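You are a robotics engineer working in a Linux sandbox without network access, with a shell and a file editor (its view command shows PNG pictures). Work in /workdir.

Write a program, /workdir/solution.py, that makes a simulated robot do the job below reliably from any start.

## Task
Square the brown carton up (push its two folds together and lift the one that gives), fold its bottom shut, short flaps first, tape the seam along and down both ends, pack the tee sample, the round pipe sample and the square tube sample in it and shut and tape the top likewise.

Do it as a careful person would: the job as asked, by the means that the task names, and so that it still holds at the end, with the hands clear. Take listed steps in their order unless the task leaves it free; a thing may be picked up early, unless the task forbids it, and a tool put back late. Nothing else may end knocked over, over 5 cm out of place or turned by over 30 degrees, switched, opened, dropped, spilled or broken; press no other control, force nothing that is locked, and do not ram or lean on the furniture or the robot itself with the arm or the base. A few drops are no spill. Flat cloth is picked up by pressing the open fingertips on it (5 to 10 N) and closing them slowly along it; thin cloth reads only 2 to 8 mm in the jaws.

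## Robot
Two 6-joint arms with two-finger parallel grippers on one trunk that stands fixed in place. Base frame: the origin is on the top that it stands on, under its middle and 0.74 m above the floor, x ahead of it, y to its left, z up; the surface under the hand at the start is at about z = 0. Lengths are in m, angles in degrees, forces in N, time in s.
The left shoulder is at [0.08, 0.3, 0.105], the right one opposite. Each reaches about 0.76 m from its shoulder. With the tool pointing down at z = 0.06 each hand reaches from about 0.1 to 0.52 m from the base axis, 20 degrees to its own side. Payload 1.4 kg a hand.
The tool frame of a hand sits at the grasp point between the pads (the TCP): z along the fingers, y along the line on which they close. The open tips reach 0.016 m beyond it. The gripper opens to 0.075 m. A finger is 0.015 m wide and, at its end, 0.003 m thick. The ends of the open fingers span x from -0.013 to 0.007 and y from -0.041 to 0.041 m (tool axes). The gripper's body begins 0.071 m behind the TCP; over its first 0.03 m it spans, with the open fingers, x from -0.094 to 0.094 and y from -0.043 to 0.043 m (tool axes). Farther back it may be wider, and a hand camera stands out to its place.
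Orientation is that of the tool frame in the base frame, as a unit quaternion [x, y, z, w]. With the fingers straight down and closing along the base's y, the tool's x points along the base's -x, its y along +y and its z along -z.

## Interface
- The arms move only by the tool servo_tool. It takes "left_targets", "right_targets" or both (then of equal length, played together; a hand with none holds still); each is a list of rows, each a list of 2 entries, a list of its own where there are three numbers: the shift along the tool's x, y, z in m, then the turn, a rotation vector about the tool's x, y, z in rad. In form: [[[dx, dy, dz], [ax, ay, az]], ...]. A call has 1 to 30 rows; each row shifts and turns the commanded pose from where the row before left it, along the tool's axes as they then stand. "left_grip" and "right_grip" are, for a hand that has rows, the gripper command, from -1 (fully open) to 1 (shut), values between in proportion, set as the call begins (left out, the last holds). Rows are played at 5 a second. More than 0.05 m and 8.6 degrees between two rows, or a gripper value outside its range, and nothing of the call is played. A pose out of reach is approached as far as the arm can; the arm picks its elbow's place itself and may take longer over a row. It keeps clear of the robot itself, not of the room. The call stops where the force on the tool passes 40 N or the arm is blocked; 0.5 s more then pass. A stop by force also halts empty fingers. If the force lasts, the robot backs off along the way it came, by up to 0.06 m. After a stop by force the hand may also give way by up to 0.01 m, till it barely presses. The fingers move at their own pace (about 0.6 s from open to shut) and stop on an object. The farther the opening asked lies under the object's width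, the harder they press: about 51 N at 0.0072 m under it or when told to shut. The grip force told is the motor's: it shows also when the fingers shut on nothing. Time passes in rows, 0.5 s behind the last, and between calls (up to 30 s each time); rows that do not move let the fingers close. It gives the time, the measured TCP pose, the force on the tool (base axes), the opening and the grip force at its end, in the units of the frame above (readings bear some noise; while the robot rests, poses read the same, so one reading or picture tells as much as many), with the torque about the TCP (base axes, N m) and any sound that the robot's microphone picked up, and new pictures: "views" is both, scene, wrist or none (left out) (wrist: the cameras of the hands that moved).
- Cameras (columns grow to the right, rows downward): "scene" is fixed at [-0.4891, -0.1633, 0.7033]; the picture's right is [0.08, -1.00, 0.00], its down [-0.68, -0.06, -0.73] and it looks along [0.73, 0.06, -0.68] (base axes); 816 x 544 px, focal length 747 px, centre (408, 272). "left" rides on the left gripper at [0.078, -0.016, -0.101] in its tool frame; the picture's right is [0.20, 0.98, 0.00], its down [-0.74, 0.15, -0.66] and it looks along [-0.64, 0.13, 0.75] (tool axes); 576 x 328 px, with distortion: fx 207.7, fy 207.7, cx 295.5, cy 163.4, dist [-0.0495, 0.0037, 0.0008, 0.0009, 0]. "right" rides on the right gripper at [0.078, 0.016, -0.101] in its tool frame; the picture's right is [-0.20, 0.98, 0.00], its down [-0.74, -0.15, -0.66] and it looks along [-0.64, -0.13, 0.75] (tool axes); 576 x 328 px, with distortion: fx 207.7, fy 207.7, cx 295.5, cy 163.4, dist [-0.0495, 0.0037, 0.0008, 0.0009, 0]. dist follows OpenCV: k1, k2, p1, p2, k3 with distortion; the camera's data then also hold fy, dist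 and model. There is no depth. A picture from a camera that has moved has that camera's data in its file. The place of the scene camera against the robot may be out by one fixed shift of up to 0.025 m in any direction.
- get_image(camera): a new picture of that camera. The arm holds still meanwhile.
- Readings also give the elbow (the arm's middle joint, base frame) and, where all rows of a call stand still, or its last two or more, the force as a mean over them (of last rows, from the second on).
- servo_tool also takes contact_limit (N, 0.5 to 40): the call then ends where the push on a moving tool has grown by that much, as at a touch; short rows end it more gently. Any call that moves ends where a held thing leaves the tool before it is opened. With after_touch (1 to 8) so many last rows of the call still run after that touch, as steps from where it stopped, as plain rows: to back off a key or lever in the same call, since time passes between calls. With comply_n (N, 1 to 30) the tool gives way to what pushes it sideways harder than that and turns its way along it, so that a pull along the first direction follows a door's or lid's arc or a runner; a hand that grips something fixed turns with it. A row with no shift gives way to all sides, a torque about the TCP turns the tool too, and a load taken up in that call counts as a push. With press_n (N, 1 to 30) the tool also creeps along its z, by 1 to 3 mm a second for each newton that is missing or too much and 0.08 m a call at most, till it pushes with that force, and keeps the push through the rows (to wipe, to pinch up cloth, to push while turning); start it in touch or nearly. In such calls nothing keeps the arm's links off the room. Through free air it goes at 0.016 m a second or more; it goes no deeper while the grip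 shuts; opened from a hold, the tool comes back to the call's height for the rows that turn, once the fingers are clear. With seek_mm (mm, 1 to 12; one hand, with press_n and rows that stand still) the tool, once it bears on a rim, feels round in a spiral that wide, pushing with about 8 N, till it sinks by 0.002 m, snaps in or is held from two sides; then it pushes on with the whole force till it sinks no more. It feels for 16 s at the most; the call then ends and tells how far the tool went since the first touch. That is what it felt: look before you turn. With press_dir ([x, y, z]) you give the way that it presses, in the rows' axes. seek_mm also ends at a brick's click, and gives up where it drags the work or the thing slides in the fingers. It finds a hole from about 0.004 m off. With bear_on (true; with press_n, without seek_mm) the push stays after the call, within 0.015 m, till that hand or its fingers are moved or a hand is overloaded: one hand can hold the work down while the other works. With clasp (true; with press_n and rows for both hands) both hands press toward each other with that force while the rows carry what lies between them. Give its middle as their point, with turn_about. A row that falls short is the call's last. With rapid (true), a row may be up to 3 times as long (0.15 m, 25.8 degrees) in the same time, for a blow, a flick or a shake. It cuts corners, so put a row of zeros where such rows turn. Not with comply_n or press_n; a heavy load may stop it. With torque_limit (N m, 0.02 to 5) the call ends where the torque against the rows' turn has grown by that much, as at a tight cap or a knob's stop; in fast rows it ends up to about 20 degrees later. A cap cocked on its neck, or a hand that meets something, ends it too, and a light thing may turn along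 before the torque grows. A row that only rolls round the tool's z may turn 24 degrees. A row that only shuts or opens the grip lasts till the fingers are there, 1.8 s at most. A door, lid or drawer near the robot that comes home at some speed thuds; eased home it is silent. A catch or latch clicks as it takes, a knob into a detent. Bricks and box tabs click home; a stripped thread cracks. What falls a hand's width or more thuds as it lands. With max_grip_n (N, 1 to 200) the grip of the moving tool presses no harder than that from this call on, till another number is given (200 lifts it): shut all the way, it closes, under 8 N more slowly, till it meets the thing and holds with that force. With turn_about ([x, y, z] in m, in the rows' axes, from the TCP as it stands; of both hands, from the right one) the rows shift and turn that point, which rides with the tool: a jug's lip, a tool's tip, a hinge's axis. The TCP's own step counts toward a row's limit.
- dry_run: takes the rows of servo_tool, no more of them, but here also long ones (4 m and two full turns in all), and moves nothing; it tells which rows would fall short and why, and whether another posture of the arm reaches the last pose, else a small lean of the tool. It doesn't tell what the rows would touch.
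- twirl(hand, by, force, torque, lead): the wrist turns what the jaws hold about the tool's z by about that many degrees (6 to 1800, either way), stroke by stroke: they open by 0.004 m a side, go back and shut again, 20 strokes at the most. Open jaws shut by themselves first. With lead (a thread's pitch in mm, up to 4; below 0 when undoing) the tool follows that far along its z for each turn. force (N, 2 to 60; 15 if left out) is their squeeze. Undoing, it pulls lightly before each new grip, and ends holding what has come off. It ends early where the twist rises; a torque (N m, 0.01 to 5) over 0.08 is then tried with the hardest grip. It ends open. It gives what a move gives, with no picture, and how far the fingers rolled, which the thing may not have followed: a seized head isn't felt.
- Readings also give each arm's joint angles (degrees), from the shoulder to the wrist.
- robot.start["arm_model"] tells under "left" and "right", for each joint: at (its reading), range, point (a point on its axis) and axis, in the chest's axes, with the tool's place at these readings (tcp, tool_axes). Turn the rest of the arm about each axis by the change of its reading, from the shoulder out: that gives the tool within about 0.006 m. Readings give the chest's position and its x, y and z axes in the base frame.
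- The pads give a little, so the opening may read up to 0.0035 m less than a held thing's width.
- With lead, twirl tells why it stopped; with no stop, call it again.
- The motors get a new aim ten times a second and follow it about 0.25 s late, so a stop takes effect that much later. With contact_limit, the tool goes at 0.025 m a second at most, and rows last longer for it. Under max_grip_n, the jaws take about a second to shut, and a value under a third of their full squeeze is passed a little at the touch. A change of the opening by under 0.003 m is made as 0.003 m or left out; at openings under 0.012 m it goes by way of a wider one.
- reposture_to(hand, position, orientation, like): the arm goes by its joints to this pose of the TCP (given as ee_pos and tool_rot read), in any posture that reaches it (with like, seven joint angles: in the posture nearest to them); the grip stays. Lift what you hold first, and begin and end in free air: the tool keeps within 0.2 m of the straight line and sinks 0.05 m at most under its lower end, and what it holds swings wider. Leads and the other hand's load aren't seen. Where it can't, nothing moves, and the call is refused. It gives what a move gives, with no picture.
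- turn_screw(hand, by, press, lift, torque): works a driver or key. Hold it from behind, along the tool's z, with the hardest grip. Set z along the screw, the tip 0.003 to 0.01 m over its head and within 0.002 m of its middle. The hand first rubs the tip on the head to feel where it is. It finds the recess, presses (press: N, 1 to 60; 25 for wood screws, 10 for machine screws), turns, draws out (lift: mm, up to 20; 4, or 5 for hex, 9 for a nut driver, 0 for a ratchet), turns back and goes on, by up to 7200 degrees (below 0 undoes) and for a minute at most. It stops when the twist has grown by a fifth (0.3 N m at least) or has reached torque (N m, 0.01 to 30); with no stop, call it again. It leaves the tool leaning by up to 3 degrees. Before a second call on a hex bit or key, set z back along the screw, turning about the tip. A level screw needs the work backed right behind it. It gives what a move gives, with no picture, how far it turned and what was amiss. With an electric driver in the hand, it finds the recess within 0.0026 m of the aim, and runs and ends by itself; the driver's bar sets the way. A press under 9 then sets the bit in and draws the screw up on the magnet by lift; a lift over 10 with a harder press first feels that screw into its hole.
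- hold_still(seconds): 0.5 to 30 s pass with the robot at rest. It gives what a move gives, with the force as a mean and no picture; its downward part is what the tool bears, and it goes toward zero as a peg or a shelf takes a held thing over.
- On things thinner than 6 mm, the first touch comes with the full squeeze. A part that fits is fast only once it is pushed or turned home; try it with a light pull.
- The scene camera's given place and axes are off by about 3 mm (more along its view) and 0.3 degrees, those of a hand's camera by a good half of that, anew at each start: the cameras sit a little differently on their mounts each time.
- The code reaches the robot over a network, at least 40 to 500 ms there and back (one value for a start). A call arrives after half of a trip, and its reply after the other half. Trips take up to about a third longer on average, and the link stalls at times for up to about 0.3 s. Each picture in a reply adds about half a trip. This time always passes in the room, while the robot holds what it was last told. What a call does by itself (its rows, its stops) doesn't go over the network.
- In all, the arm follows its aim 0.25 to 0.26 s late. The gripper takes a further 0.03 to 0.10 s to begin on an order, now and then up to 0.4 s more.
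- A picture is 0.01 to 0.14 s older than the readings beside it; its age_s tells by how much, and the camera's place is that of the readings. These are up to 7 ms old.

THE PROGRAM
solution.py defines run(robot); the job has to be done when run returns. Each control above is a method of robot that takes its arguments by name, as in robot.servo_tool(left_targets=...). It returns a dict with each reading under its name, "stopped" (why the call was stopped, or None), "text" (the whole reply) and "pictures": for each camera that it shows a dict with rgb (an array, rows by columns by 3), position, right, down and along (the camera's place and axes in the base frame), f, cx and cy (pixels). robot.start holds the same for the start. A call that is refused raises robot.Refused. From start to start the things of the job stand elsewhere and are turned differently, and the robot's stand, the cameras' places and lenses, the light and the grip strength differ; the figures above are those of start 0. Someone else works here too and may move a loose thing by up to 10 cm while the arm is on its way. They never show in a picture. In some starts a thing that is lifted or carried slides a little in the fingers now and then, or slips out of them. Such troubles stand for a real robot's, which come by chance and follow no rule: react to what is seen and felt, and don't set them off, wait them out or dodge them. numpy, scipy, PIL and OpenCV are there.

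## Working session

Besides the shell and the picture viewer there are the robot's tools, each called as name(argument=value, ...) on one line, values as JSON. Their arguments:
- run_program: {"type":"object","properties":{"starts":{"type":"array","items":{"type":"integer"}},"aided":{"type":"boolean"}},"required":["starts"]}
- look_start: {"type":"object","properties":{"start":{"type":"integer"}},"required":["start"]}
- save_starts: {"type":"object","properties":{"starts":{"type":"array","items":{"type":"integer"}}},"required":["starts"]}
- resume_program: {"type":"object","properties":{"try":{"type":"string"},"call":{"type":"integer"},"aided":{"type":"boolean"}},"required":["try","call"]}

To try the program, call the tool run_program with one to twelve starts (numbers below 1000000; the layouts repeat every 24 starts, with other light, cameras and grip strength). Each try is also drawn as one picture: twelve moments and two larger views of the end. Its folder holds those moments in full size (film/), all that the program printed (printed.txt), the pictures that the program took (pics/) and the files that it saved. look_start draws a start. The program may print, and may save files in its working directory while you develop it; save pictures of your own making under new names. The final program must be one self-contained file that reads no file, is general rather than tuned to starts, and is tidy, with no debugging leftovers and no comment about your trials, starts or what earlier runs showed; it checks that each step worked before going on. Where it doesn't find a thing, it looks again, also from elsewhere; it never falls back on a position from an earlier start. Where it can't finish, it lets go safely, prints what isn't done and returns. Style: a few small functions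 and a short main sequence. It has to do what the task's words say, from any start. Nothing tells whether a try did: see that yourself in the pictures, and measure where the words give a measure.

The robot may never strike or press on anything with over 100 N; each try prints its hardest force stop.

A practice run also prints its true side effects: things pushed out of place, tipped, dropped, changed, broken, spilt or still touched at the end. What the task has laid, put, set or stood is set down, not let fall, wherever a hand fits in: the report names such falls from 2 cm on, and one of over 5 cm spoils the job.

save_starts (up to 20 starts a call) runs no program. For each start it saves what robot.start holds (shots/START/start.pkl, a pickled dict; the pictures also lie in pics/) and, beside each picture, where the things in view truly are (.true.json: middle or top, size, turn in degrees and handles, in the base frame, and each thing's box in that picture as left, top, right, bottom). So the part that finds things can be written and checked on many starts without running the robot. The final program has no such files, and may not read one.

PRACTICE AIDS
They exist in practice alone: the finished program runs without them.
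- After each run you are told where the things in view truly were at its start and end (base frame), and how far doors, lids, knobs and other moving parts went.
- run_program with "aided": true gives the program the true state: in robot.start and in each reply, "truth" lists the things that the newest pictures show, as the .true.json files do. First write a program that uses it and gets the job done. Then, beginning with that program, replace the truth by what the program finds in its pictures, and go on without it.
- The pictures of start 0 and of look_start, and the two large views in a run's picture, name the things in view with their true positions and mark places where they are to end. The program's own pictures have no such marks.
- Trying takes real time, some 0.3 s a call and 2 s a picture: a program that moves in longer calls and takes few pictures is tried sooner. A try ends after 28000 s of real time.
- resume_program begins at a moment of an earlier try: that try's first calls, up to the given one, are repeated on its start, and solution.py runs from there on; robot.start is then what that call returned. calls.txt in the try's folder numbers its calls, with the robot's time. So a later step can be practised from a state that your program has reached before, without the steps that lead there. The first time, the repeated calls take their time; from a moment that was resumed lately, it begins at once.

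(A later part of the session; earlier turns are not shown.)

```bash
cd /workdir && cat src/a_geo.py src/c_bot.py
```

```text
"""Square a flat carton up, shut and tape its bottom, pack three samples, shut and tape its top."""
from contextlib import suppress
from copy import copy

import cv2
import numpy as np
from scipy.linalg import block_diag
from scipy.spatial import ConvexHull
from scipy.spatial.transform import Rotation

rad, deg, norm = np.radians, np.degrees, np.linalg.norm


class Trouble(Exception):
    """A step did not work."""


class Blocked(Trouble):
    """A hand cannot get where it should; nothing has moved."""


# ---------------------------------------------------------------- geometry (m, degrees, 4x4 poses)

def V(*a):
    return np.stack(np.broadcast_arrays(*a), -1).astype(float)


def unit(v):
    return np.asarray(v, float) / norm(v)


def wrap(a, period=360):
    return (a + period / 2) % period - period / 2


def turn(axis, angle):
    i, j = (axis + 1) % 3, (axis + 2) % 3
    M = np.zeros(np.shape(angle) + (3, 3))
    M[..., axis, axis] = 1
    M[..., i, i] = M[..., j, j] = np.cos(rad(angle))
    M[..., j, i] = np.sin(rad(angle))
    M[..., i, j] = -M[..., j, i]
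    return M


def rx(a):
    return turn(0, a)


def ry(a):
    return turn(1, a)


def rz(a):
    return turn(2, a)


def rot(v):
    return Rotation.from_rotvec(v).as_matrix()


def rotvec(M):
    return Rotation.from_matrix(M).as_rotvec()


def T(p=(0, 0, 0), axes=np.eye(3)):
    M = np.zeros(np.broadcast_shapes(np.shape(p)[:-1], np.shape(axes)[:-2]) + (4, 4))
    M[..., :3, :3], M[..., :3, 3], M[..., 3, 3] = axes, p, 1
    return M


def inv(M):
    return np.linalg.inv(M)


def xf(M, P):
    """Points P, given in the frame (or frames) M, in the outer frame."""
    P = np.asarray(P, float)
    return P @ np.swapaxes(M[..., :3, :3], -1, -2) + (M[..., None, :3, 3] if P.ndim > 1 else M[..., :3, 3])


def shift(M, d):
    return T(d) @ M


def frame(z, x):
    z = unit(z)
    x = unit(np.asarray(x, float) - z * (z @ np.asarray(x, float)))
    return np.stack([x, np.cross(z, x), z], 1)


def flat(x, y, yaw, z=0):
    return T(V(x, y, z), rz(yaw))


def yaw_of(M):
    return deg(np.arctan2(M[1, 0], M[0, 0]))


def lerp(A, B, t):
    return T(A[:3, 3] + (B[:3, 3] - A[:3, 3]) * t, A[:3, :3] @ rot(rotvec(A[:3, :3].T @ B[:3, :3]) * t))


def dist(A, B):
    return norm(A[:3, 3] - B[:3, 3]), deg(norm(rotvec(A[:3, :3].T @ B[:3, :3])))


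def line(A, B, step=.03, angle=7):
    d, a = dist(A, B)
    n = max(1, int(np.ceil(max(d / step, a / angle))))
    return [lerp(A, B, (i + 1) / n) for i in range(n)]


def to_segment(P, A, B):
    d = (B - A)[..., None, :]
    P = P - A[..., None, :]
    t = np.clip((P * d).sum(-1) / (d * d).sum(-1), 0, 1)
    return norm(P - t[..., None] * d, axis=-1)


def solid(M, normals, offsets):
    """A convex obstacle: its outward normals and their offsets."""
    N = np.asarray(normals, float) @ M[:3, :3].T
    return N, np.asarray(offsets, float) + N @ M[:3, 3]


def box(M, lo, hi):
    return solid(M, np.vstack([np.eye(3), -np.eye(3)]), np.r_[hi, -np.asarray(lo)])


def outside(P, radii, solids):
    """How far the balls P stay outside the solids."""
    gaps = [((P @ N.T - d).max(-1) - radii).min(-1) for N, d in solids]
    return np.min(gaps + [np.ones(P.shape[:-2])], 0)


def grid(*axes):
    return np.array(np.meshgrid(*axes), float).reshape(len(axes), -1).T


def optimise(score, middle, span, step, count):
    """The numbers within the span around the middle for which score(*numbers) is highest."""
    rng = np.random.default_rng(0)
    tries = middle + np.vstack([0 * span, rng.uniform(-1, 1, (count, len(span))) * span])
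    for size in (.8, .55, .35, .2, .1, 0):
        best = tries[np.argsort(-score(*tries.T))[:30]]
        tries = np.vstack([best, np.repeat(best, 12, 0) + rng.normal(size=(12 * len(best), len(span))) * step * size])
        tries = np.clip(tries, middle - span, middle + span)
    return tries[0]


def choose(room, usual, span, enough=.025):
    """Numbers near the usual ones for which room(*numbers) is enough, or else as large as can be."""
    usual, span = V(*usual), V(*span)
    return optimise(lambda *x: np.minimum(room(*x), enough) - .008 * norm((V(*x) - usual) / span, axis=-1),
                    usual, span, span / 3, 800)


# ---------------------------------------------------------------- the arms

L, R = 'left', 'right'
OTHER = {L: R, R: L}
BUILT = {L: V(.06, .3, .105), R: V(.06, -.3, .105)}
BASE = dict(BUILT)                              # where the arms stand by the latest pictures
LO = {L: V(-173, -88, 2, -88, -88, -118), R: V(-148, -88, 2, -88, -88, -118)}
HI = {L: V(148, 118, 175, 88, 88, 118), R: V(173, 118, 175, 88, 88, 118)}
UPPER, FORE, BEND, LINK = .264, np.hypot(.245, .06), deg(np.arctan2(.06, .245)), .074
FLANGE, REACH = ry(90), V(.044, 0, .1663)
SLACK = V(.42, .45, .9, .95, .75, .85)          # how far friction leaves each joint behind its aim
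STIFF = V(80, 80, 80, 10, 10, 10)               # N m per rad
BIAS = V(3, 3, 3, 12, 12, 6)                    # the most by which a joint's aim is corrected
END = V(.002, 0, .016)                          # the end of the shut fingers
TIP = T(-END)
X, Y, Z = np.eye(3)


def pointing(head, pitch, roll=0):
    """Axes of a tool that points toward head and down by pitch; unrolled, its camera is underneath."""
    return rz(head) @ ry(pitch) @ rx(roll) @ FLANGE


def tip(S, p, *angles):
    """The tool pose that has the fingers' end at p, pointing so, in the frame S."""
    return S @ T(p, pointing(*angles)) @ TIP


def chain(h, q):
    """Tool pose and shoulder, elbow and the two wrist points, for one or many sets of joint angles."""
    q1, q2, q3, q4, q5, q6 = np.moveaxis(q, -1, 0)
    A = rz(q1)
    B = A @ ry(q2 + q3 + q4 - 90)
    s = BASE[h] + A[..., 0] * .02
    e = s + (A @ ry(q2))[..., 2] * UPPER
    w = e + (A @ ry(q2 + q3 - BEND))[..., 2] * FORE
    c = w + B[..., 0] * LINK
    axes = B @ rz(-q5) @ rx(q6) @ FLANGE
    return T(c + axes @ REACH, axes), s, e, w, c


def fk(h, q):
    return chain(h, np.asarray(q, float))[0]


def ik(h, M):
    """Joint angles for one or many tool poses, and how far they stay within the limits."""
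    M = np.asarray(M)
    c = M[..., :3, 3] - M[..., :3, :3] @ REACH - BASE[h]
    q1 = deg(np.arctan2(c[..., 1], c[..., 0]))
    A = rz(-q1) @ M[..., :3, :3] @ FLANGE.T
    q5 = -deg(np.arcsin(np.clip(A[..., 1, 0], -1, 1)))
    pitch = wrap(deg(np.arctan2(-A[..., 2, 0], A[..., 0, 0])) - 60) + 60
    A = rz(q5) @ ry(-pitch) @ A
    out = np.hypot(c[..., 0], c[..., 1]) - .02 - LINK * np.cos(rad(pitch))
    up = c[..., 2] + LINK * np.sin(rad(pitch))
    span = np.hypot(out, up)
    g = np.arccos(np.clip((span ** 2 - UPPER ** 2 - FORE ** 2) / (2 * UPPER * FORE), -1, 1))
    q2 = deg(np.arctan2(out, up) - np.arctan2(FORE * np.sin(g), UPPER + FORE * np.cos(g)))
    q3 = deg(g) + BEND
    q = np.stack([q1, q2, q3, pitch + 90 - q2 - q3, q5, deg(np.arctan2(A[..., 2, 1], A[..., 1, 1]))], -1)
    return q, np.minimum(np.minimum(q - LO[h], HI[h] - q).min(-1), (UPPER + FORE - span) * 1000)


def jacobian(h, q):
    M, s, e, w, c = chain(h, q)
    side = rz(q[..., 0])[..., 1]
    axes, points = (np.stack(np.broadcast_arrays(*rows), -1) for rows in (
        (Z, side, side, side, np.cross(side, c - w) / LINK, M[..., :3, 2]), (BASE[h], s, e, w, c, c)))
    return np.concatenate([np.cross(axes, M[..., :3, 3:] - points, axis=-2), axes], -2)


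def lead(h, q, force, at=END):
    """By how much the joints must be aimed beyond q to exert the force at this point of the tool."""
    force, arm = np.broadcast_arrays(force, fk(h, q)[..., :3, :3] @ at)
    wrench = np.concatenate([force, np.cross(arm, force)], -1)
    return deg((wrench[..., None] * jacobian(h, q)).sum(-2) / STIFF)


def joint_line(h, a, b):
    """Tool poses along a straight line of the joints."""
    probe = fk(h, np.linspace(a, b, 21))
    n = 20 * max(max(d / .04, t / 7.5) for d, t in map(dist, probe, probe[1:]))
    return list(fk(h, np.linspace(a, b, int(n) + 3))[1:])


def hand_balls(h, gap):
    """Centres and radii of balls that fill the hand, the two fingertips first."""
    g, k = gap / 2, .016 if h == R else -.016
    half = [(0, g, .004, .011), (-.018, g + .005, -.04, .026), (-.06, .025, -.074, .035)]
    return np.array([(x, y * side, z, r) for x, y, z, r in half for side in (1, -1)]
                    + [(.08, k, -.11, .024), (.03, 0, -.1, .02), (-.044, 0, -.14, .04)])


def skim(h, axes, normal):
    """By how many degrees the shut hand stands off a face with this normal that its fingertips touch."""
    k = .016 if h == R else -.016
    corners = np.vstack([grid([.007, -.06], [-.027, .027], [-.052]), grid([-.094], [-.043, .043], [-.065]),
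                         grid([.1], [k - .022, k + .022], [-.1])]) - END
    return deg(np.arcsin(((corners / norm(corners, axis=1)[:, None]) @ np.swapaxes(axes, -1, -2) @ normal).min(-1)))


def arm_balls(h, q, hand):
    """Centres and radii of balls that fill the hand (first) and the arm, with shoulder and elbow."""
    M, s, e, w, c = chain(h, q)
    links = [c, w] + [e + (w - e) * t for t in np.arange(0, 1, .17)] + [s + (e - s) * t for t in (.2, .45, .7)]
    P = np.concatenate([xf(M, hand[:, :3]), np.stack(links, -2)], -2)
    return P, np.r_[hand[:, 3], .042, .042, [.035] * 9], s, e


def stand():
    """Ends and radii of the camera post and of the feet of the arms."""
    return {'foot': (0 * Z, .055 * Z, .048), 'pole': (.1 * Z, V(-.195, 0, .6), .035),
            **{h: (p - .105 * Z, p - .015 * Z, .065) for h, p in BASE.items()}}


def off_stand(P, radii):
    return {k: to_segment(P, a, b) - r - radii for k, (a, b, r) in stand().items()}


# ---------------------------------------------------------------- moving

class Bot:
    """Moves the two soft arms, allowing for their friction, their misreadings and the forces that they are to exert."""

    def __init__(self, robot):
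        self.robot, self.now = robot, robot.start
        BASE.update(BUILT)
        self.fix, self.tints, ties = 0 * DOUBT, {}, np.diag(DOUBT)
        for h in BASE:                                   # the misreadings cancel where the hands begin
            i = SLOT[h]
            ties[i + 6:i + 9, i:i + 6] = -jacobian(h, self.read_joints(h))[:3] * rad(DOUBT[i:i + 6])
        self.doubt = ties @ ties.T
        self.sent = {h: self.reading(h) for h in BASE}   # as commanded
        self.goal = {h: self.pose(h) for h in BASE}      # as meant
        self.side = {h: np.zeros(6) for h in BASE}       # which way each joint went last
        self.bias = {h: np.zeros(6) for h in BASE}
        self.push = {h: [] for h in BASE}                # (force, its point in the tool frame)
        self.load = {h: np.zeros((0, 4)) for h in BASE}  # balls that fill what the hand holds
        self.solids = {}

    def call(self, control, **args):
        try:
            reply = getattr(self.robot, control)(**args)
        except self.robot.Refused as why:
            raise Trouble(f'refused: {why}')
        if control not in ('get_image', 'dry_run'):
            self.now = reply
        return reply

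    def reading(self, h):
        return T(self.now[h + '_ee_pos'], Rotation.from_quat(self.now[h + '_tool_rot']).as_matrix())

    def offsets(self, h):
        return self.fix[SLOT[h]:][:6]

    def read_joints(self, h):
        return ik(h, shift(self.reading(h), BASE[h] - BUILT[h]))[0]

    def joints(self, h):
        return self.read_joints(h) + self.offsets(h)

    def pose(self, h):
        return fk(h, self.joints(h))

    def gap(self, h):
        return self.now[h + '_finger_gap']

    def view(self, name, picture):
        self.tints[name] = max(self.tints.get(name, (-1, 1)), white_balance(picture), key=lambda tint: tint[0])
        arm = (self.reading(name), self.read_joints(name)) if name in BASE else ()
        view = View(name, picture, self.tints[name][1], *arm)
        view.pose = view.camera(self.fix)
        balls = [[(*p, r + .006) for p in np.linspace(a, b, 16)] for a, b, r in stand().values()]
        balls.append([(-.2, 0, .64, .09)])
        for h in BASE:
            P, r, _, _ = self.balls(h, self.joints(h))
            balls.append(np.c_[P, r + .012][np.r_[9:len(r) - 11, -9:0] if h == name else slice(None)])
        view.mask(np.vstack(balls), self.gap(name) if name in BASE else 0)
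        return view

    def look(self, *cameras):
        return [self.view(c, self.call('get_image', camera=c)['pictures'][c]) for c in cameras or SLOT]

    def align(self, views):
        for view in views:
            view.pose = view.camera(self.fix)

    def correct(self, fix, doubt):
        """Takes over a better guess at the misreadings."""
        for h in BASE:
            q = ik(h, self.goal[h])[0] + fix[SLOT[h]:][:6] - self.offsets(h)
            BASE[h] = BUILT[h] + fix[SLOT[h] + 6:][:3]
            self.goal[h] = fk(h, q)
        self.fix, self.doubt = fix, doubt + np.diag(DOUBT ** 2) * .001

    def leads(self, h, path):
        """Joint angles along the path, and how far beyond them to aim against friction and for the hand's push."""
        joints, margin = ik(h, [self.goal[h]] + path)
        if margin[1:].min() < -2:
            raise Blocked(f'the {h} hand cannot reach there')
        sides = [self.side[h]]
        for step in np.diff(joints, axis=0):
            sides.append(np.clip(sides[-1] + step / .2, -1, 1))
        self.side[h], q = sides[-1], joints[1:]
        return q, SLACK * sides[1:] + self.bias[h] + sum(lead(h, q, *push) for push in self.push[h])

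    def rows(self, aims):
        """The arguments that take the hands through these poses."""
        return {h + '_targets': [[D[:3, 3].tolist(), rotvec(D[:3, :3]).tolist()]
                                 for D in inv([self.sent[h], *poses[:-1]]) @ poses] for h, poses in aims.items()}

    def aims(self, paths):
        """What to command for the paths, leading them by less where the robot would not allow it."""
        plan = {h: self.leads(h, path) for h, path in paths.items()}
        roomy = min(self.own_room(h, q + ahead).min() for h, (q, ahead) in plan.items()) > .015
        for share in (1, .85, .7, .5, .3):
            aims = {h: shift(fk(h, np.clip(q + ahead * share - self.offsets(h), LO[h], HI[h])), BUILT[h] - BASE[h])
                    for h, (q, ahead) in plan.items()}
            some = {h: poses[::-1 - len(poses) // 30][::-1] for h, poses in aims.items()}
            if roomy or 'short by' not in self.call('dry_run', **self.rows(some))['text']:
                return aims
        raise Blocked('the arms would meet the robot')

    def play(self, paths, grips=()):
        """Plays a list of poses for one hand or both."""
        n = max(map(len, paths.values()))
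        aims = self.aims({h: list(p) + [p[-1]] * (n - len(p)) for h, p in paths.items()})
        poses = {h: [self.sent[h]] for h in paths}
        for i in range(n):
            k = max(len(line(poses[h][-1], aims[h][i], .048, 8.3)) for h in paths)
            for h, done in poses.items():
                done += [lerp(done[-1], aims[h][i], (j + 1) / k) for j in range(k)]
        self.goal.update({h: path[-1] for h, path in paths.items()})
        for i in range(1, len(poses[h]), 30):
            part = {h: poses[h][i:i + 30] for h in paths}
            reply = self.call('servo_tool', **self.rows(part), **{h + '_grip': g for h, g in dict(grips).items()})
            self.sent.update({h: part[h][-1] for h in paths})
            if reply['stopped'] or 'approached as far' in reply['text']:
                for h in paths:
                    self.resume(h)
                raise Trouble(f"a move was stopped: {reply['stopped']}")

    def resume(self, h):
        """Starts afresh from where the hand is, after a call that ended early."""
        self.relax(h)
        self.sent[h], self.goal[h] = self.reading(h), self.pose(h)
        self.call('reposture_to', hand=h, position=self.now[h + '_ee_pos'], orientation=self.now[h + '_tool_rot'])

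    def move(self, h, goal, step=.03, wait=0, grip=None):
        self.play({h: line(self.goal[h], goal, step) + [goal] * wait}, {} if grip is None else {h: grip})

    def moves(self, goals, step=.03):
        self.play({h: line(self.goal[h], goal, step) for h, goal in goals.items()})

    def nudge(self, h, d, step=.03):
        self.move(h, shift(self.goal[h], d), step)

    def hold(self, rows=3):
        """Both hands stay, with whatever push they have been given."""
        self.play({h: [self.goal[h]] * rows for h in BASE})

    def grip(self, h, value):
        self.move(h, self.goal[h], wait=3, grip=value)

    def press(self, h, force, at=END):
        self.push[h] = [(force, at)]
        self.move(h, self.goal[h], wait=2)

    def lag(self, h):
        return ik(h, self.goal[h])[0] - self.joints(h)

    def settle(self, *hands):
        """Takes out what is left between the goals and the readings."""
        for _ in range(3):
            hands = [h for h in hands if (V(*dist(self.pose(h), self.goal[h])) > (.0012, 1)).any()]
            for h in hands:
                off = abs(self.lag(h)) > .12
                self.side[h][off] = np.sign(self.lag(h)[off])
                self.bias[h][off] += .8 * self.lag(h)[off]
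            if hands:
                self.play({h: [self.goal[h]] for h in hands})

    def follow(self, paths, within=.005, tries=4):
        """Plays the paths against some load, and pushes on till these hands have got to their ends."""
        rest = {h: [self.goal[h]] for h in BASE if self.push[h]}
        for _ in range(tries):
            self.play({**rest, **paths})
            for h in paths:
                self.bias[h] = np.clip(self.bias[h] + .7 * self.lag(h), -BIAS, BIAS)
            if all(dist(self.pose(h), self.goal[h])[0] < within for h in paths):
                return True
            paths = {h: [self.goal[h]] for h in paths}
        return False

    def relax(self, *hands):
        for h in hands:
            self.push[h], self.bias[h] = [], np.zeros(6)

    def touch(self, h, goal, early=.008, far=.02):
        """Creeps to the goal and on until something holds the hand back; gives the pose there."""
        way = unit(goal[:3, 3] - self.goal[h][:3, 3])
        self.move(h, shift(goal, -way * early), .008)
        least = np.inf
        for _ in range(int((early + far) / .004) + 1):
            lag = (self.goal[h] - self.pose(h))[:3, 3] @ way
            least = min(least, lag)
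            if lag - least > .005:
                break
            self.nudge(h, way * .004, .002)
        return self.pose(h)

    def balls(self, h, q, gap=None):
        return arm_balls(h, q, np.vstack([hand_balls(h, self.gap(h) if gap is None else gap), self.load[h]]))

    def obstacles(self, skip=()):
        return [part for name, parts in self.solids.items() if name not in skip for part in parts]

    def apart(self, h, q, others, gap=None):
        """How far the arm stays from the other one at any of these poses of its hand."""
        P, r, _, _ = self.balls(h, q, gap)
        Q, t, _, _ = self.balls(OTHER[h], ik(OTHER[h], others)[0], gap)
        return (norm(P[..., None, None, :] - Q, axis=-1) - r[:, None, None] - t).min((-1, -2, -3)) - .015

    def own_room(self, h, q, gap=None, alone=False):
        """How far the arm stays from the robot itself at one or many sets of joint angles."""
        P, r, s, e = self.balls(h, q, gap)
        fixed = off_stand(P, r)
        own = np.minimum(fixed.pop(h), to_segment(P, s, e) - .039 - r)[..., :-11]
        gaps = [g.min(-1) for g in fixed.values()] + [own.min(-1) - .005]
        return np.min(gaps if alone else gaps + [self.apart(h, q, [self.goal[OTHER[h]]], gap)], 0)

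    def room(self, h, q, skip=(), gap=None, more=(), tips=0):
        """How much room the arm has all round; tips is added to that of the fingertips and under what they hold."""
        P, r, _, _ = self.balls(h, q, gap)
        r[:2] -= tips
        things = outside(P, r, self.obstacles(skip) + list(more))
        r[9:-11] -= 2 * tips
        return np.min([self.own_room(h, q, gap, 'arm' in skip), things, (P[..., 2] - r).min(-1) + .008], 0)

    def fit(self, h, poses, skip=(), gap=0, more=(), force=None):
        """How well the arm fits at all of these tool poses, also while it exerts the force: above 0 where it does."""
        q, margin = ik(h, np.stack(np.broadcast_arrays(*poses), -3))
        gaps = [(margin - 3) / 400, self.room(h, q, skip, gap, more, .03)]
        if force is not None:
            q = q + lead(h, q, force[..., None, :])
            gaps += [self.own_room(h, q, gap, True) + .01, (np.minimum(q - LO[h], HI[h] - q).min(-1) + 3) / 400]
        return np.min(gaps, 0).min(-1)

    def route(self, h, a, z):
        """Joint angles to pass on a free way from a to z."""
        ends = [(self.room(h, q), fk(h, q)[:3, 3]) for q in (a, z)]

        def free(u, v, need):
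            q = np.linspace(u, v, 30)
            M, _, _, _, c = chain(h, q)
            for room, p in ends:
                need = np.minimum(need, room - .003 + .2 * norm(M[..., :3, 3] - p, axis=-1))
            outward = ((c - BASE[h]) * rz(q[..., 0])[..., 0]).sum(-1)
            return ((self.room(h, q) > need) & (outward > .05) & (q[..., 2] > 20)).all(0)

        if free(a, z, .03):
            return [z]
        rng, weight = np.random.default_rng(0), V(1.5, 1.5, 1, .6, .5, .4)
        for need, spread in ((.035, .8), (.03, 1.3), (.022, 1), (.015, 1.5), (.008, 1), (.002, .6)):
            via = a + (z - a) * rng.choice([0, .3, .5, .7, 1], (1500, 1))
            via += (rng.normal(size=via.shape) * 22 + V(0, -12, -6, 0, 0, 0)) * spread * rng.uniform(.2, 1, (1500, 1))
            via = np.clip(via, LO[h] + 8, HI[h] - 8)
            via = via[self.room(h, via) > need][:250]
            first, last = via[free(via * 0 + a, via, need)], via[free(via, via * 0 + z, need)]
            u, v = np.repeat(first, len(last), 0), np.tile(last, (len(first), 1))
            cost = sum(norm(d * weight, axis=-1) for d in (u - a, v - u, z - v))
            for batch in np.array_split(np.argsort(cost)[:600], 6) if len(cost) > 5 else ():
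                good = batch[free(u[batch], v[batch], need)]
                if len(good):
                    return [u[good[0]], v[good[0]], z]
        raise Blocked(f'no free way for the {h} hand')

    def travel(self, h, goal, grip=None):
        """Goes to the goal by a way that keeps clear of everything known."""
        a, (z, margin) = ik(h, self.goal[h])[0], ik(h, goal)
        if margin < 0:
            raise Blocked(f'the {h} hand cannot reach there')
        way = [a] + self.route(h, a, z)
        self.bias[h] *= 0
        path = [M for u, v in zip(way, way[1:]) for M in joint_line(h, u, v)]
        self.play({h: path + [goal]}, {} if grip is None else {h: grip})

    def peer(self, h, target, way, distance=.3, roll=0):
        """Brings the hand's camera to look at the target, about along the way."""
        k = .016 if h == R else -.016

        def pose(head, pitch, roll, d):
            A = pointing(head, pitch, roll)
            ray = A @ unit((-.45, -k * 8, .88))
            return T(target - ray * d[..., None] - A @ V(.078, k, -.101), A), ray

        def room(*x):
            M, ray = pose(*x)
            q = ik(h, M)[0]
            compact = np.minimum(q[:, 2] - 35, 150 - q[:, 2]) / 400
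            out = norm((xf(M, -REACH) - BASE[h])[:, :2], axis=-1) - .08
            return np.min([self.fit(h, [M], gap=None), compact, out, 0 * out + .05], 0) + .05 * (ray @ unit(way) - 1)

        x = choose(room, (deg(np.arctan2(*(target - BASE[h])[1::-1])), 60, roll, distance), (120, 70, 120, .1), .05)
        self.travel(h, pose(*x)[0], grip=1 if not len(self.load[h]) else None)
```

```bash
cd /workdir && cat src/d_things.py src/f_handle.py
```

```text
# ---------------------------------------------------------------- the things

LONG, SHORT, FLAP, WALL = .11, .075, .075, .004     # half sides within the carton, a flap's length, the card
HINGE = V(.0465, .0505, .0465, .0505)               # from the middle of the walls to the hinge of each flap


class Thing:
    """Something on the bench at x (place, turn and what else may vary), with shapes, their poses and colour probes.

    A probe is a set of points with a score each for bench, card, orange, red, green and plain."""
    spread, parts = V(.02, .02, 8), T()[None]

    def __init__(self, *x):
        self.x = V(*x)

    @property
    def pose(self):
        return flat(*self.x[:3])

    def poses(self, x):
        return np.broadcast_to(flat(*x) @ self.parts, (len(self.shapes), 4, 4))

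    def solids(self, x):
        return [solid(M, s.normals, s.offsets) for s, M in zip(self.shapes, self.poses(x))]


class Leaflet(Thing):
    name, parts = 'leaflet', T([(0, -.0965, 0), (0, 0, 0)], rx(V(-26.8, 0)))
    shapes = [block((-.21, 0, 0), (.21, .001, .297), PLAIN, .02),
              block((-.21, -.096, 0), (.21, .096, .001), PLAIN, .02)]
    probes = [(xf(parts[0], grid(np.linspace(-.2, .2, 9), [0], np.linspace(.008, .285, 7))), (-2, .5, .5, 0, -1, .5)),
              (xf(parts[0], grid([-.15, -.05, .05, .15], [0], [.05, .07, .17, .19])), (-1, .8, .8, 0, -1, -.4)),
              (xf(parts[0], grid(np.linspace(-.2, .2, 9), [0], [.008])), (-1, -.5, -1, -1, -1, .4)),
              (grid(np.linspace(-.24, .24, 11), [-.112], [0]), (.7, .3, 0, 0, 0, -.7)),
              (grid([-.235, .235], [-.1, -.08], [0]), (.5, .2, 0, 0, 0, -.5))]

    def solids(self, x):
        return [solid(flat(*x), [X, -X, Z, (0, -.893, .451), (0, .977, .214), -Y], [.21, .21, .266, .087, .094, .097])]


class Gun(Thing):
    name = 'tape gun'
    shapes = [drum(.038, .01, .053, .005, .053, ORANGE), drum(.038, .01, .037, .005, .055, RED),
              block((-.153, -.028, .015), (-.028, -.006, .043), RED, .008)]
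    probes = [(grid(np.linspace(-.145, -.04, 8), [-.017], [.035]), (-.5, -.5, 0, 1, -.5, -.3)),
              (grid([.02, .056], [-.008, .028], [.055]), (-.3, -.3, 0, .6, -.3, -.2)),
              (rz(np.arange(0, 360, 45))[:, :, 0] * .045 + (.038, .01, .052), (-.4, 0, .6, 0, -.4, -.2))]

    balls = np.array([(.141, -.05, .029, .028), (.093, -.021, .029, .03), (.038, .01, .029, .058)]
                     + [(x, -.017, .029, .022) for x in (-.04, -.075, -.11, -.14)])
    width, opening, weight = .022, .06, 4.5

    def solids(self, x):
        return [box(flat(*x), (-.154, -.03, 0), (0, 0, .045)), box(flat(*x), (-.02, -.063, 0), (.154, .063, .058))]

    def grasp(self, along=0, head=0, pitch=90, roll=0):
        return T(V(-.062 + along, -.018, .023), pointing(175 + head, pitch, roll))


class Carton(Thing):
    """x goes on with the angle of its walls and those of its upper flaps. It lies as long as its height is 0."""
    name, height, lower = 'carton', 0, np.zeros(4)
    spread = V(.02, .02, 8, 6, 2, 2, 2, 2)
    shapes = ([block((0, -w, -h), (WALL, w, h), CARD) for w, h in zip((SHORT, LONG) * 2, HINGE)]
              + [block((-WALL / 2, WALL - w, 0), (WALL / 2, w - WALL, FLAP), CARD) for w in (SHORT, LONG) * 4])

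    def but(self, pose=None, angle=None, upper=None, **others):
        """A guess at the carton after a change."""
        guess = copy(self)
        guess.x = np.r_[self.x[:3] if pose is None else (*pose[:2, 3], yaw_of(pose)),
                        self.x[3] if angle is None else angle, self.x[4:] if upper is None else upper]
        vars(guess).update(others)
        return guess

    def poses(self, x):
        """Poses of the walls (facing +x, +y, -x, -y), their upper flaps and their lower flaps."""
        side = rz(-x[3])[:, 0] * SHORT
        middle = T(Z * self.height) if self.height else T(ry(-x[3])[:, 0] * SHORT + Z * WALL, rx(-90))
        walls = flat(*x[:3]) @ middle @ T([X * LONG, -side, -X * LONG, side], rz(V(90 - x[3], 90, 270 - x[3], 270)))
        return np.concatenate([walls] + [walls @ T(axes=rx(a)) @ T(V(WALL / 2, 0, HINGE), ry(-bent))
                                         for a, bent in ((0, x[4:]), (180, self.lower))])

    @property
    def probes(self):
        P = marks(self.shapes, self.poses(np.r_[0, 0, 0, self.x[3:]]))
        middle, half = (P.max(0) + P.min(0)) / 2, (P.max(0) - P.min(0)) / 2
        rim = grid(*[np.linspace(-1, 1, 7)] * 2, [0])
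        return [(middle + (P[::len(P) // 70] - middle) * .9, (-1.5, 1, 1, 0, -.5, -.5)),
                (rim[abs(rim).max(1) == 1] * (half + .012) + middle * (1, 1, 0), (.3, -.3, 0, 0, 0, 0))]


class Sample(Thing):
    """A grey piece of metal; half is half its size, and width is what the jaws hold of it."""
    spread, weight = V(.015, .015, 15), 1

    @property
    def probes(self):
        ring = grid(*[np.linspace(-1, 1, 5)] * 2, [0])
        P = marks(self.shapes, self.poses(np.zeros(3)))
        return [(P[::3] * .8 + Z * .003, (-1, -1, -1, -1, -1, 1)),
                (ring[abs(ring).max(1) == 1] * (self.half + .007), (.5, 0, 0, 0, 0, -.5))]

    @property
    def balls(self):
        return V(V(-1, 0, 1) * (self.half[0] - self.half[1]), 0, self.half[2], self.half[1] + .004)

    def solids(self, x):
        return [box(flat(*x), self.half * (-1, -1, 0), self.half * (1, 1, 2))]

    def grasp(self, along=0, head=0, pitch=90, roll=0):
        return T(V(along, 0, self.half[2] + .007), pointing(head, pitch, roll))


class Tee(Sample):
    name, half, width, opening = 'tee sample', V(.04, .024, .018), .005, .045
    shapes = [block((-.04, -.024, 0), (.04, .024, .005), PLAIN, .006),
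              block((-.04, -.0025, 0), (.04, .0025, .036), PLAIN, .006)]


class Pipe(Sample):
    name, half, width, opening = 'round pipe sample', V(.024, .024, .019), .048, .075
    shapes = [drum(0, 0, .024, 0, .038, PLAIN)]


class Tube(Sample):
    name, half, width, opening = 'square tube sample', V(.045, .015, .015), .03, .065
    shapes = [block((-.045, -.015, 0), (.045, .015, .03), PLAIN, .006)]


def locate(b, thing, views, x, slack):
    """Fits the thing's numbers and the robot's misreadings together; gives the share of outline met first."""
    n = len(x)
    x, spread, share = refine(views, thing.shapes, lambda x: (thing.poses(x[:n]), [v.camera(x[n:]) for v in views]),
                              np.r_[x, b.fix], block_diag(np.diag(thing.spread ** 2), b.doubt), slack)
    return share, x[:n], x[n:], spread[n:, n:]


def seek(b, thing, views, span, slack):
    """The best fit for the thing within the span around where it was last."""
    fit = locate(b, thing, views, thing.x, slack)
    if fit[0] > .7:
        return fit
    b.align(views)
    span, step, probes = V(*span), np.minimum(V(*span) / 4, (.025, .025, 12)), thing.probes
    x = optimise(lambda *x: suit(views, probes, flat(*x)), thing.x[:3], span, step, int(np.prod(1 + 2 * span / step)))
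    return max(fit, locate(b, thing, views, np.r_[x, thing.x[3:]], slack), key=lambda fit: fit[0])


def note(b, thing):
    b.solids[thing.name] = thing.solids(thing.x)


def find(b, guesses, views, span=(.13, .13, 30), slack=.02, least=.3):
    """Gives that guess at a thing which the views bear out best, and notes where it is. None if they show none."""
    (share, x, fix, doubt), thing = max(((seek(b, g, views, span, slack), g) for g in guesses), key=lambda f: f[0][0])
    if share < least:
        return None
    thing.x, thing.share = x, share
    note(b, thing)
    if share > .7 and not any(b.push.values()):
        b.correct(fix, doubt)
    return thing


# ---------------------------------------------------------------- handling things

REST = {L: V(-75, -35, 95, 60, 0, 0), R: V(-45, -35, 95, 60, 0, 0)}


def jaws(gap):
    return 1 - gap / .0375


def withdraw(b, h):
    b.travel(h, fk(h, REST[h]))


def bring(b, goals, gaps=()):
    """Takes the hands to their goals one after the other, the second first out of the way if need be."""
    for i, (h, goal) in enumerate(goals.items()):
        idle = not i and not b.push[OTHER[h]]
        grip = jaws(gaps[h]) if h in gaps else None
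        if idle and b.room(h, ik(h, goal)[0], list(b.solids), tips=.03) < min(.015, b.fit(h, [goal], ['arm'], None)):
            withdraw(b, OTHER[h])
        try:
            b.travel(h, goal, grip)
        except Blocked:
            if not idle:
                raise
            withdraw(b, OTHER[h])
            b.travel(h, goal, grip)


def see(b, *guesses, least=.6):
    """Finds a thing anew and gives the guess that fits. Where the cameras don't show it, they look from elsewhere."""
    thing, views = guesses[0], b.look()
    middle = xf(thing.pose, Z * (.1 if thing.name == 'carton' else .02))
    for h, slant, roll in ((R, .6, 0), (L, .7, 0), (R, 1, 70), (L, 1, -70), (R, .3, -70), (None, 0, 0)):
        found = find(b, guesses, views, least=least if h else .4)
        if found:
            return found
        if h and not b.push[h] and norm(middle - BASE[h]) < .85:
            with suppress(Blocked):
                views += glance(b, h, middle, slant, .3, roll) + b.look('scene')
    raise Trouble(f'the {thing.name} is not to be seen')


def approach(b, thing, plan, gaps):
    """Brings the hands to the poses of plan(), and does so anew if the thing has been moved meanwhile."""
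    for _ in range(4):
        before = thing.pose
        bring(b, plan(), gaps)
        there = dict(b.goal)
        if not find(b, [thing], b.look(), least=.5):
            see(b, thing)
        moved = [dist(thing.pose, before)[0]] + [dist(b.goal[h], there[h])[0] for h in BASE]
        if max(moved) < .012 and dist(thing.pose, before)[1] < (6 if thing.name != Pipe.name else 360):
            return
    raise Trouble(f'the {thing.name} does not stay put')


def movable(b):
    """The names of what can be got out of the way."""
    return 'carton', 'tape gun', 'arm', 'others', *b.samples


def clearance(b, P, skip=()):
    """How far the points of a thing stay from the robot's stand and from other things."""
    return np.min([g.min(-1) for g in off_stand(P, .012).values()] + [outside(P, 0, b.obstacles(skip))], 0)


def backed(M, by=.03):
    """The tool pose from which to go to M."""
    return shift(M, (Z - M[..., :3, 2]) * by)


def best_grasp(b, thing):
    """Place along the thing, head, pitch and roll for the right hand, as upright as its reach allows."""
    if thing is b.gun:
        return V(0, 0, 90, 0)

    def room(*x):
        M = thing.pose @ thing.grasp(*x)
        return b.fit(R, [M, backed(M)], (thing.name, 'arm'), thing.opening)

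    if thing.name == Pipe.name:
        thing.x[2] = deg(np.arctan2(*(thing.pose[:3, 3] - BASE[R])[1::-1]))
    span = (thing.half[0] - .0239, 15 + 45 * (thing.name == Pipe.name), 45, 10)
    return max((choose(room, (0, head, 90, 0), span, .015) for head in (0, 180)), key=lambda x: room(*x))


def pick(b, thing, grasp=None, width=None):
    """Takes the thing with the right hand; grasp is the tool's pose on it."""
    def plan():
        x[:] = best_grasp(b, thing)
        return {R: backed(thing.pose @ (thing.grasp(*x) if grasp is None else grasp))}

    x = np.zeros(4)
    approach(b, thing, plan, {R: thing.opening})
    above = plan()[R]
    if dist(above, b.goal[R])[1] > 20:
        bring(b, {R: above})
    M = backed(above, -.03)
    b.move(R, lerp(M, above, .6))
    b.settle(R)
    b.move(R, M, .01)
    b.settle(R)
    b.grip(R, 1)
    if abs(b.gap(R) + .001 - (width or thing.width)) > .004:
        raise Trouble(f'the {thing.name} was missed')
    b.held = thing, inv(thing.grasp(x[0], 180 * round(x[1] / 180), x[2])) if grasp is None else inv(M) @ thing.pose
    b.load[R] = np.c_[xf(b.held[1], thing.balls[:, :3]), thing.balls[:, 3]]
    b.push[R] = [weight(b)]
    del b.solids[thing.name]
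    b.move(R, above, .012)


def weight(b):
    thing, hold = b.held
    return Z * thing.weight, xf(hold, thing.balls[:4, :3].mean(0) * .6)


def put(b, pose, over=.05, opening=None):
    """Sets what the right hand holds down at the pose."""
    thing, hold = b.held
    M = pose @ inv(hold)
    bring(b, {R: shift(M, Z * over)})
    b.move(R, shift(M, Z * .02), .02)
    b.settle(R)
    b.move(R, shift(M, Z * .008), .006)
    b.relax(R)
    b.move(R, shift(b.touch(R, M), Z * -.001))
    release(b, opening or thing.opening)
    b.move(R, backed(b.goal[R], over / 2), .015)


def release(b, opening):
    thing, hold = b.held
    pose = b.pose(R) @ hold
    thing.x = V(*pose[:2, 3], yaw_of(pose))
    b.held, b.load[R] = None, np.zeros((0, 4))
    note(b, thing)
    b.grip(R, jaws(opening))


def free_spot(b, thing, hold, usual, span, zone):
    """A pose on the open bench and outside the zone, near the usual one, where the right hand can set the thing."""
    def room(x, y, yaw):
        pose = flat(x, y, yaw)
        P, r, M = xf(pose, thing.balls[:, :3]), thing.balls[:, 3], pose @ inv(hold)
        inland = (b.bench[1] - P[..., :4, :] @ b.bench[0].T).min((-1, -2)) - .04
        return np.min([inland, outside(P, r, b.obstacles([thing.name])) - .015,
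                       outside(P, r, zone) + .02, b.fit(R, [M, shift(M, Z * .05)], (thing.name, 'arm'), .06)], 0)

    x = choose(room, usual, span, .015)
    print('spot', thing.name, I(x * MM), round(float(room(*x)), 3))
    return flat(*x)


def set_aside(b, thing, zone):
    """Moves the thing out of the zone, if it lies there."""
    if outside(xf(thing.pose, thing.balls[:, :3]), thing.balls[:, 3], zone) < -.008:
        pick(b, thing)
        put(b, free_spot(b, thing, b.held[1], thing.x, (.35, .35, 45), zone))
        see(b, thing, least=.5)
```

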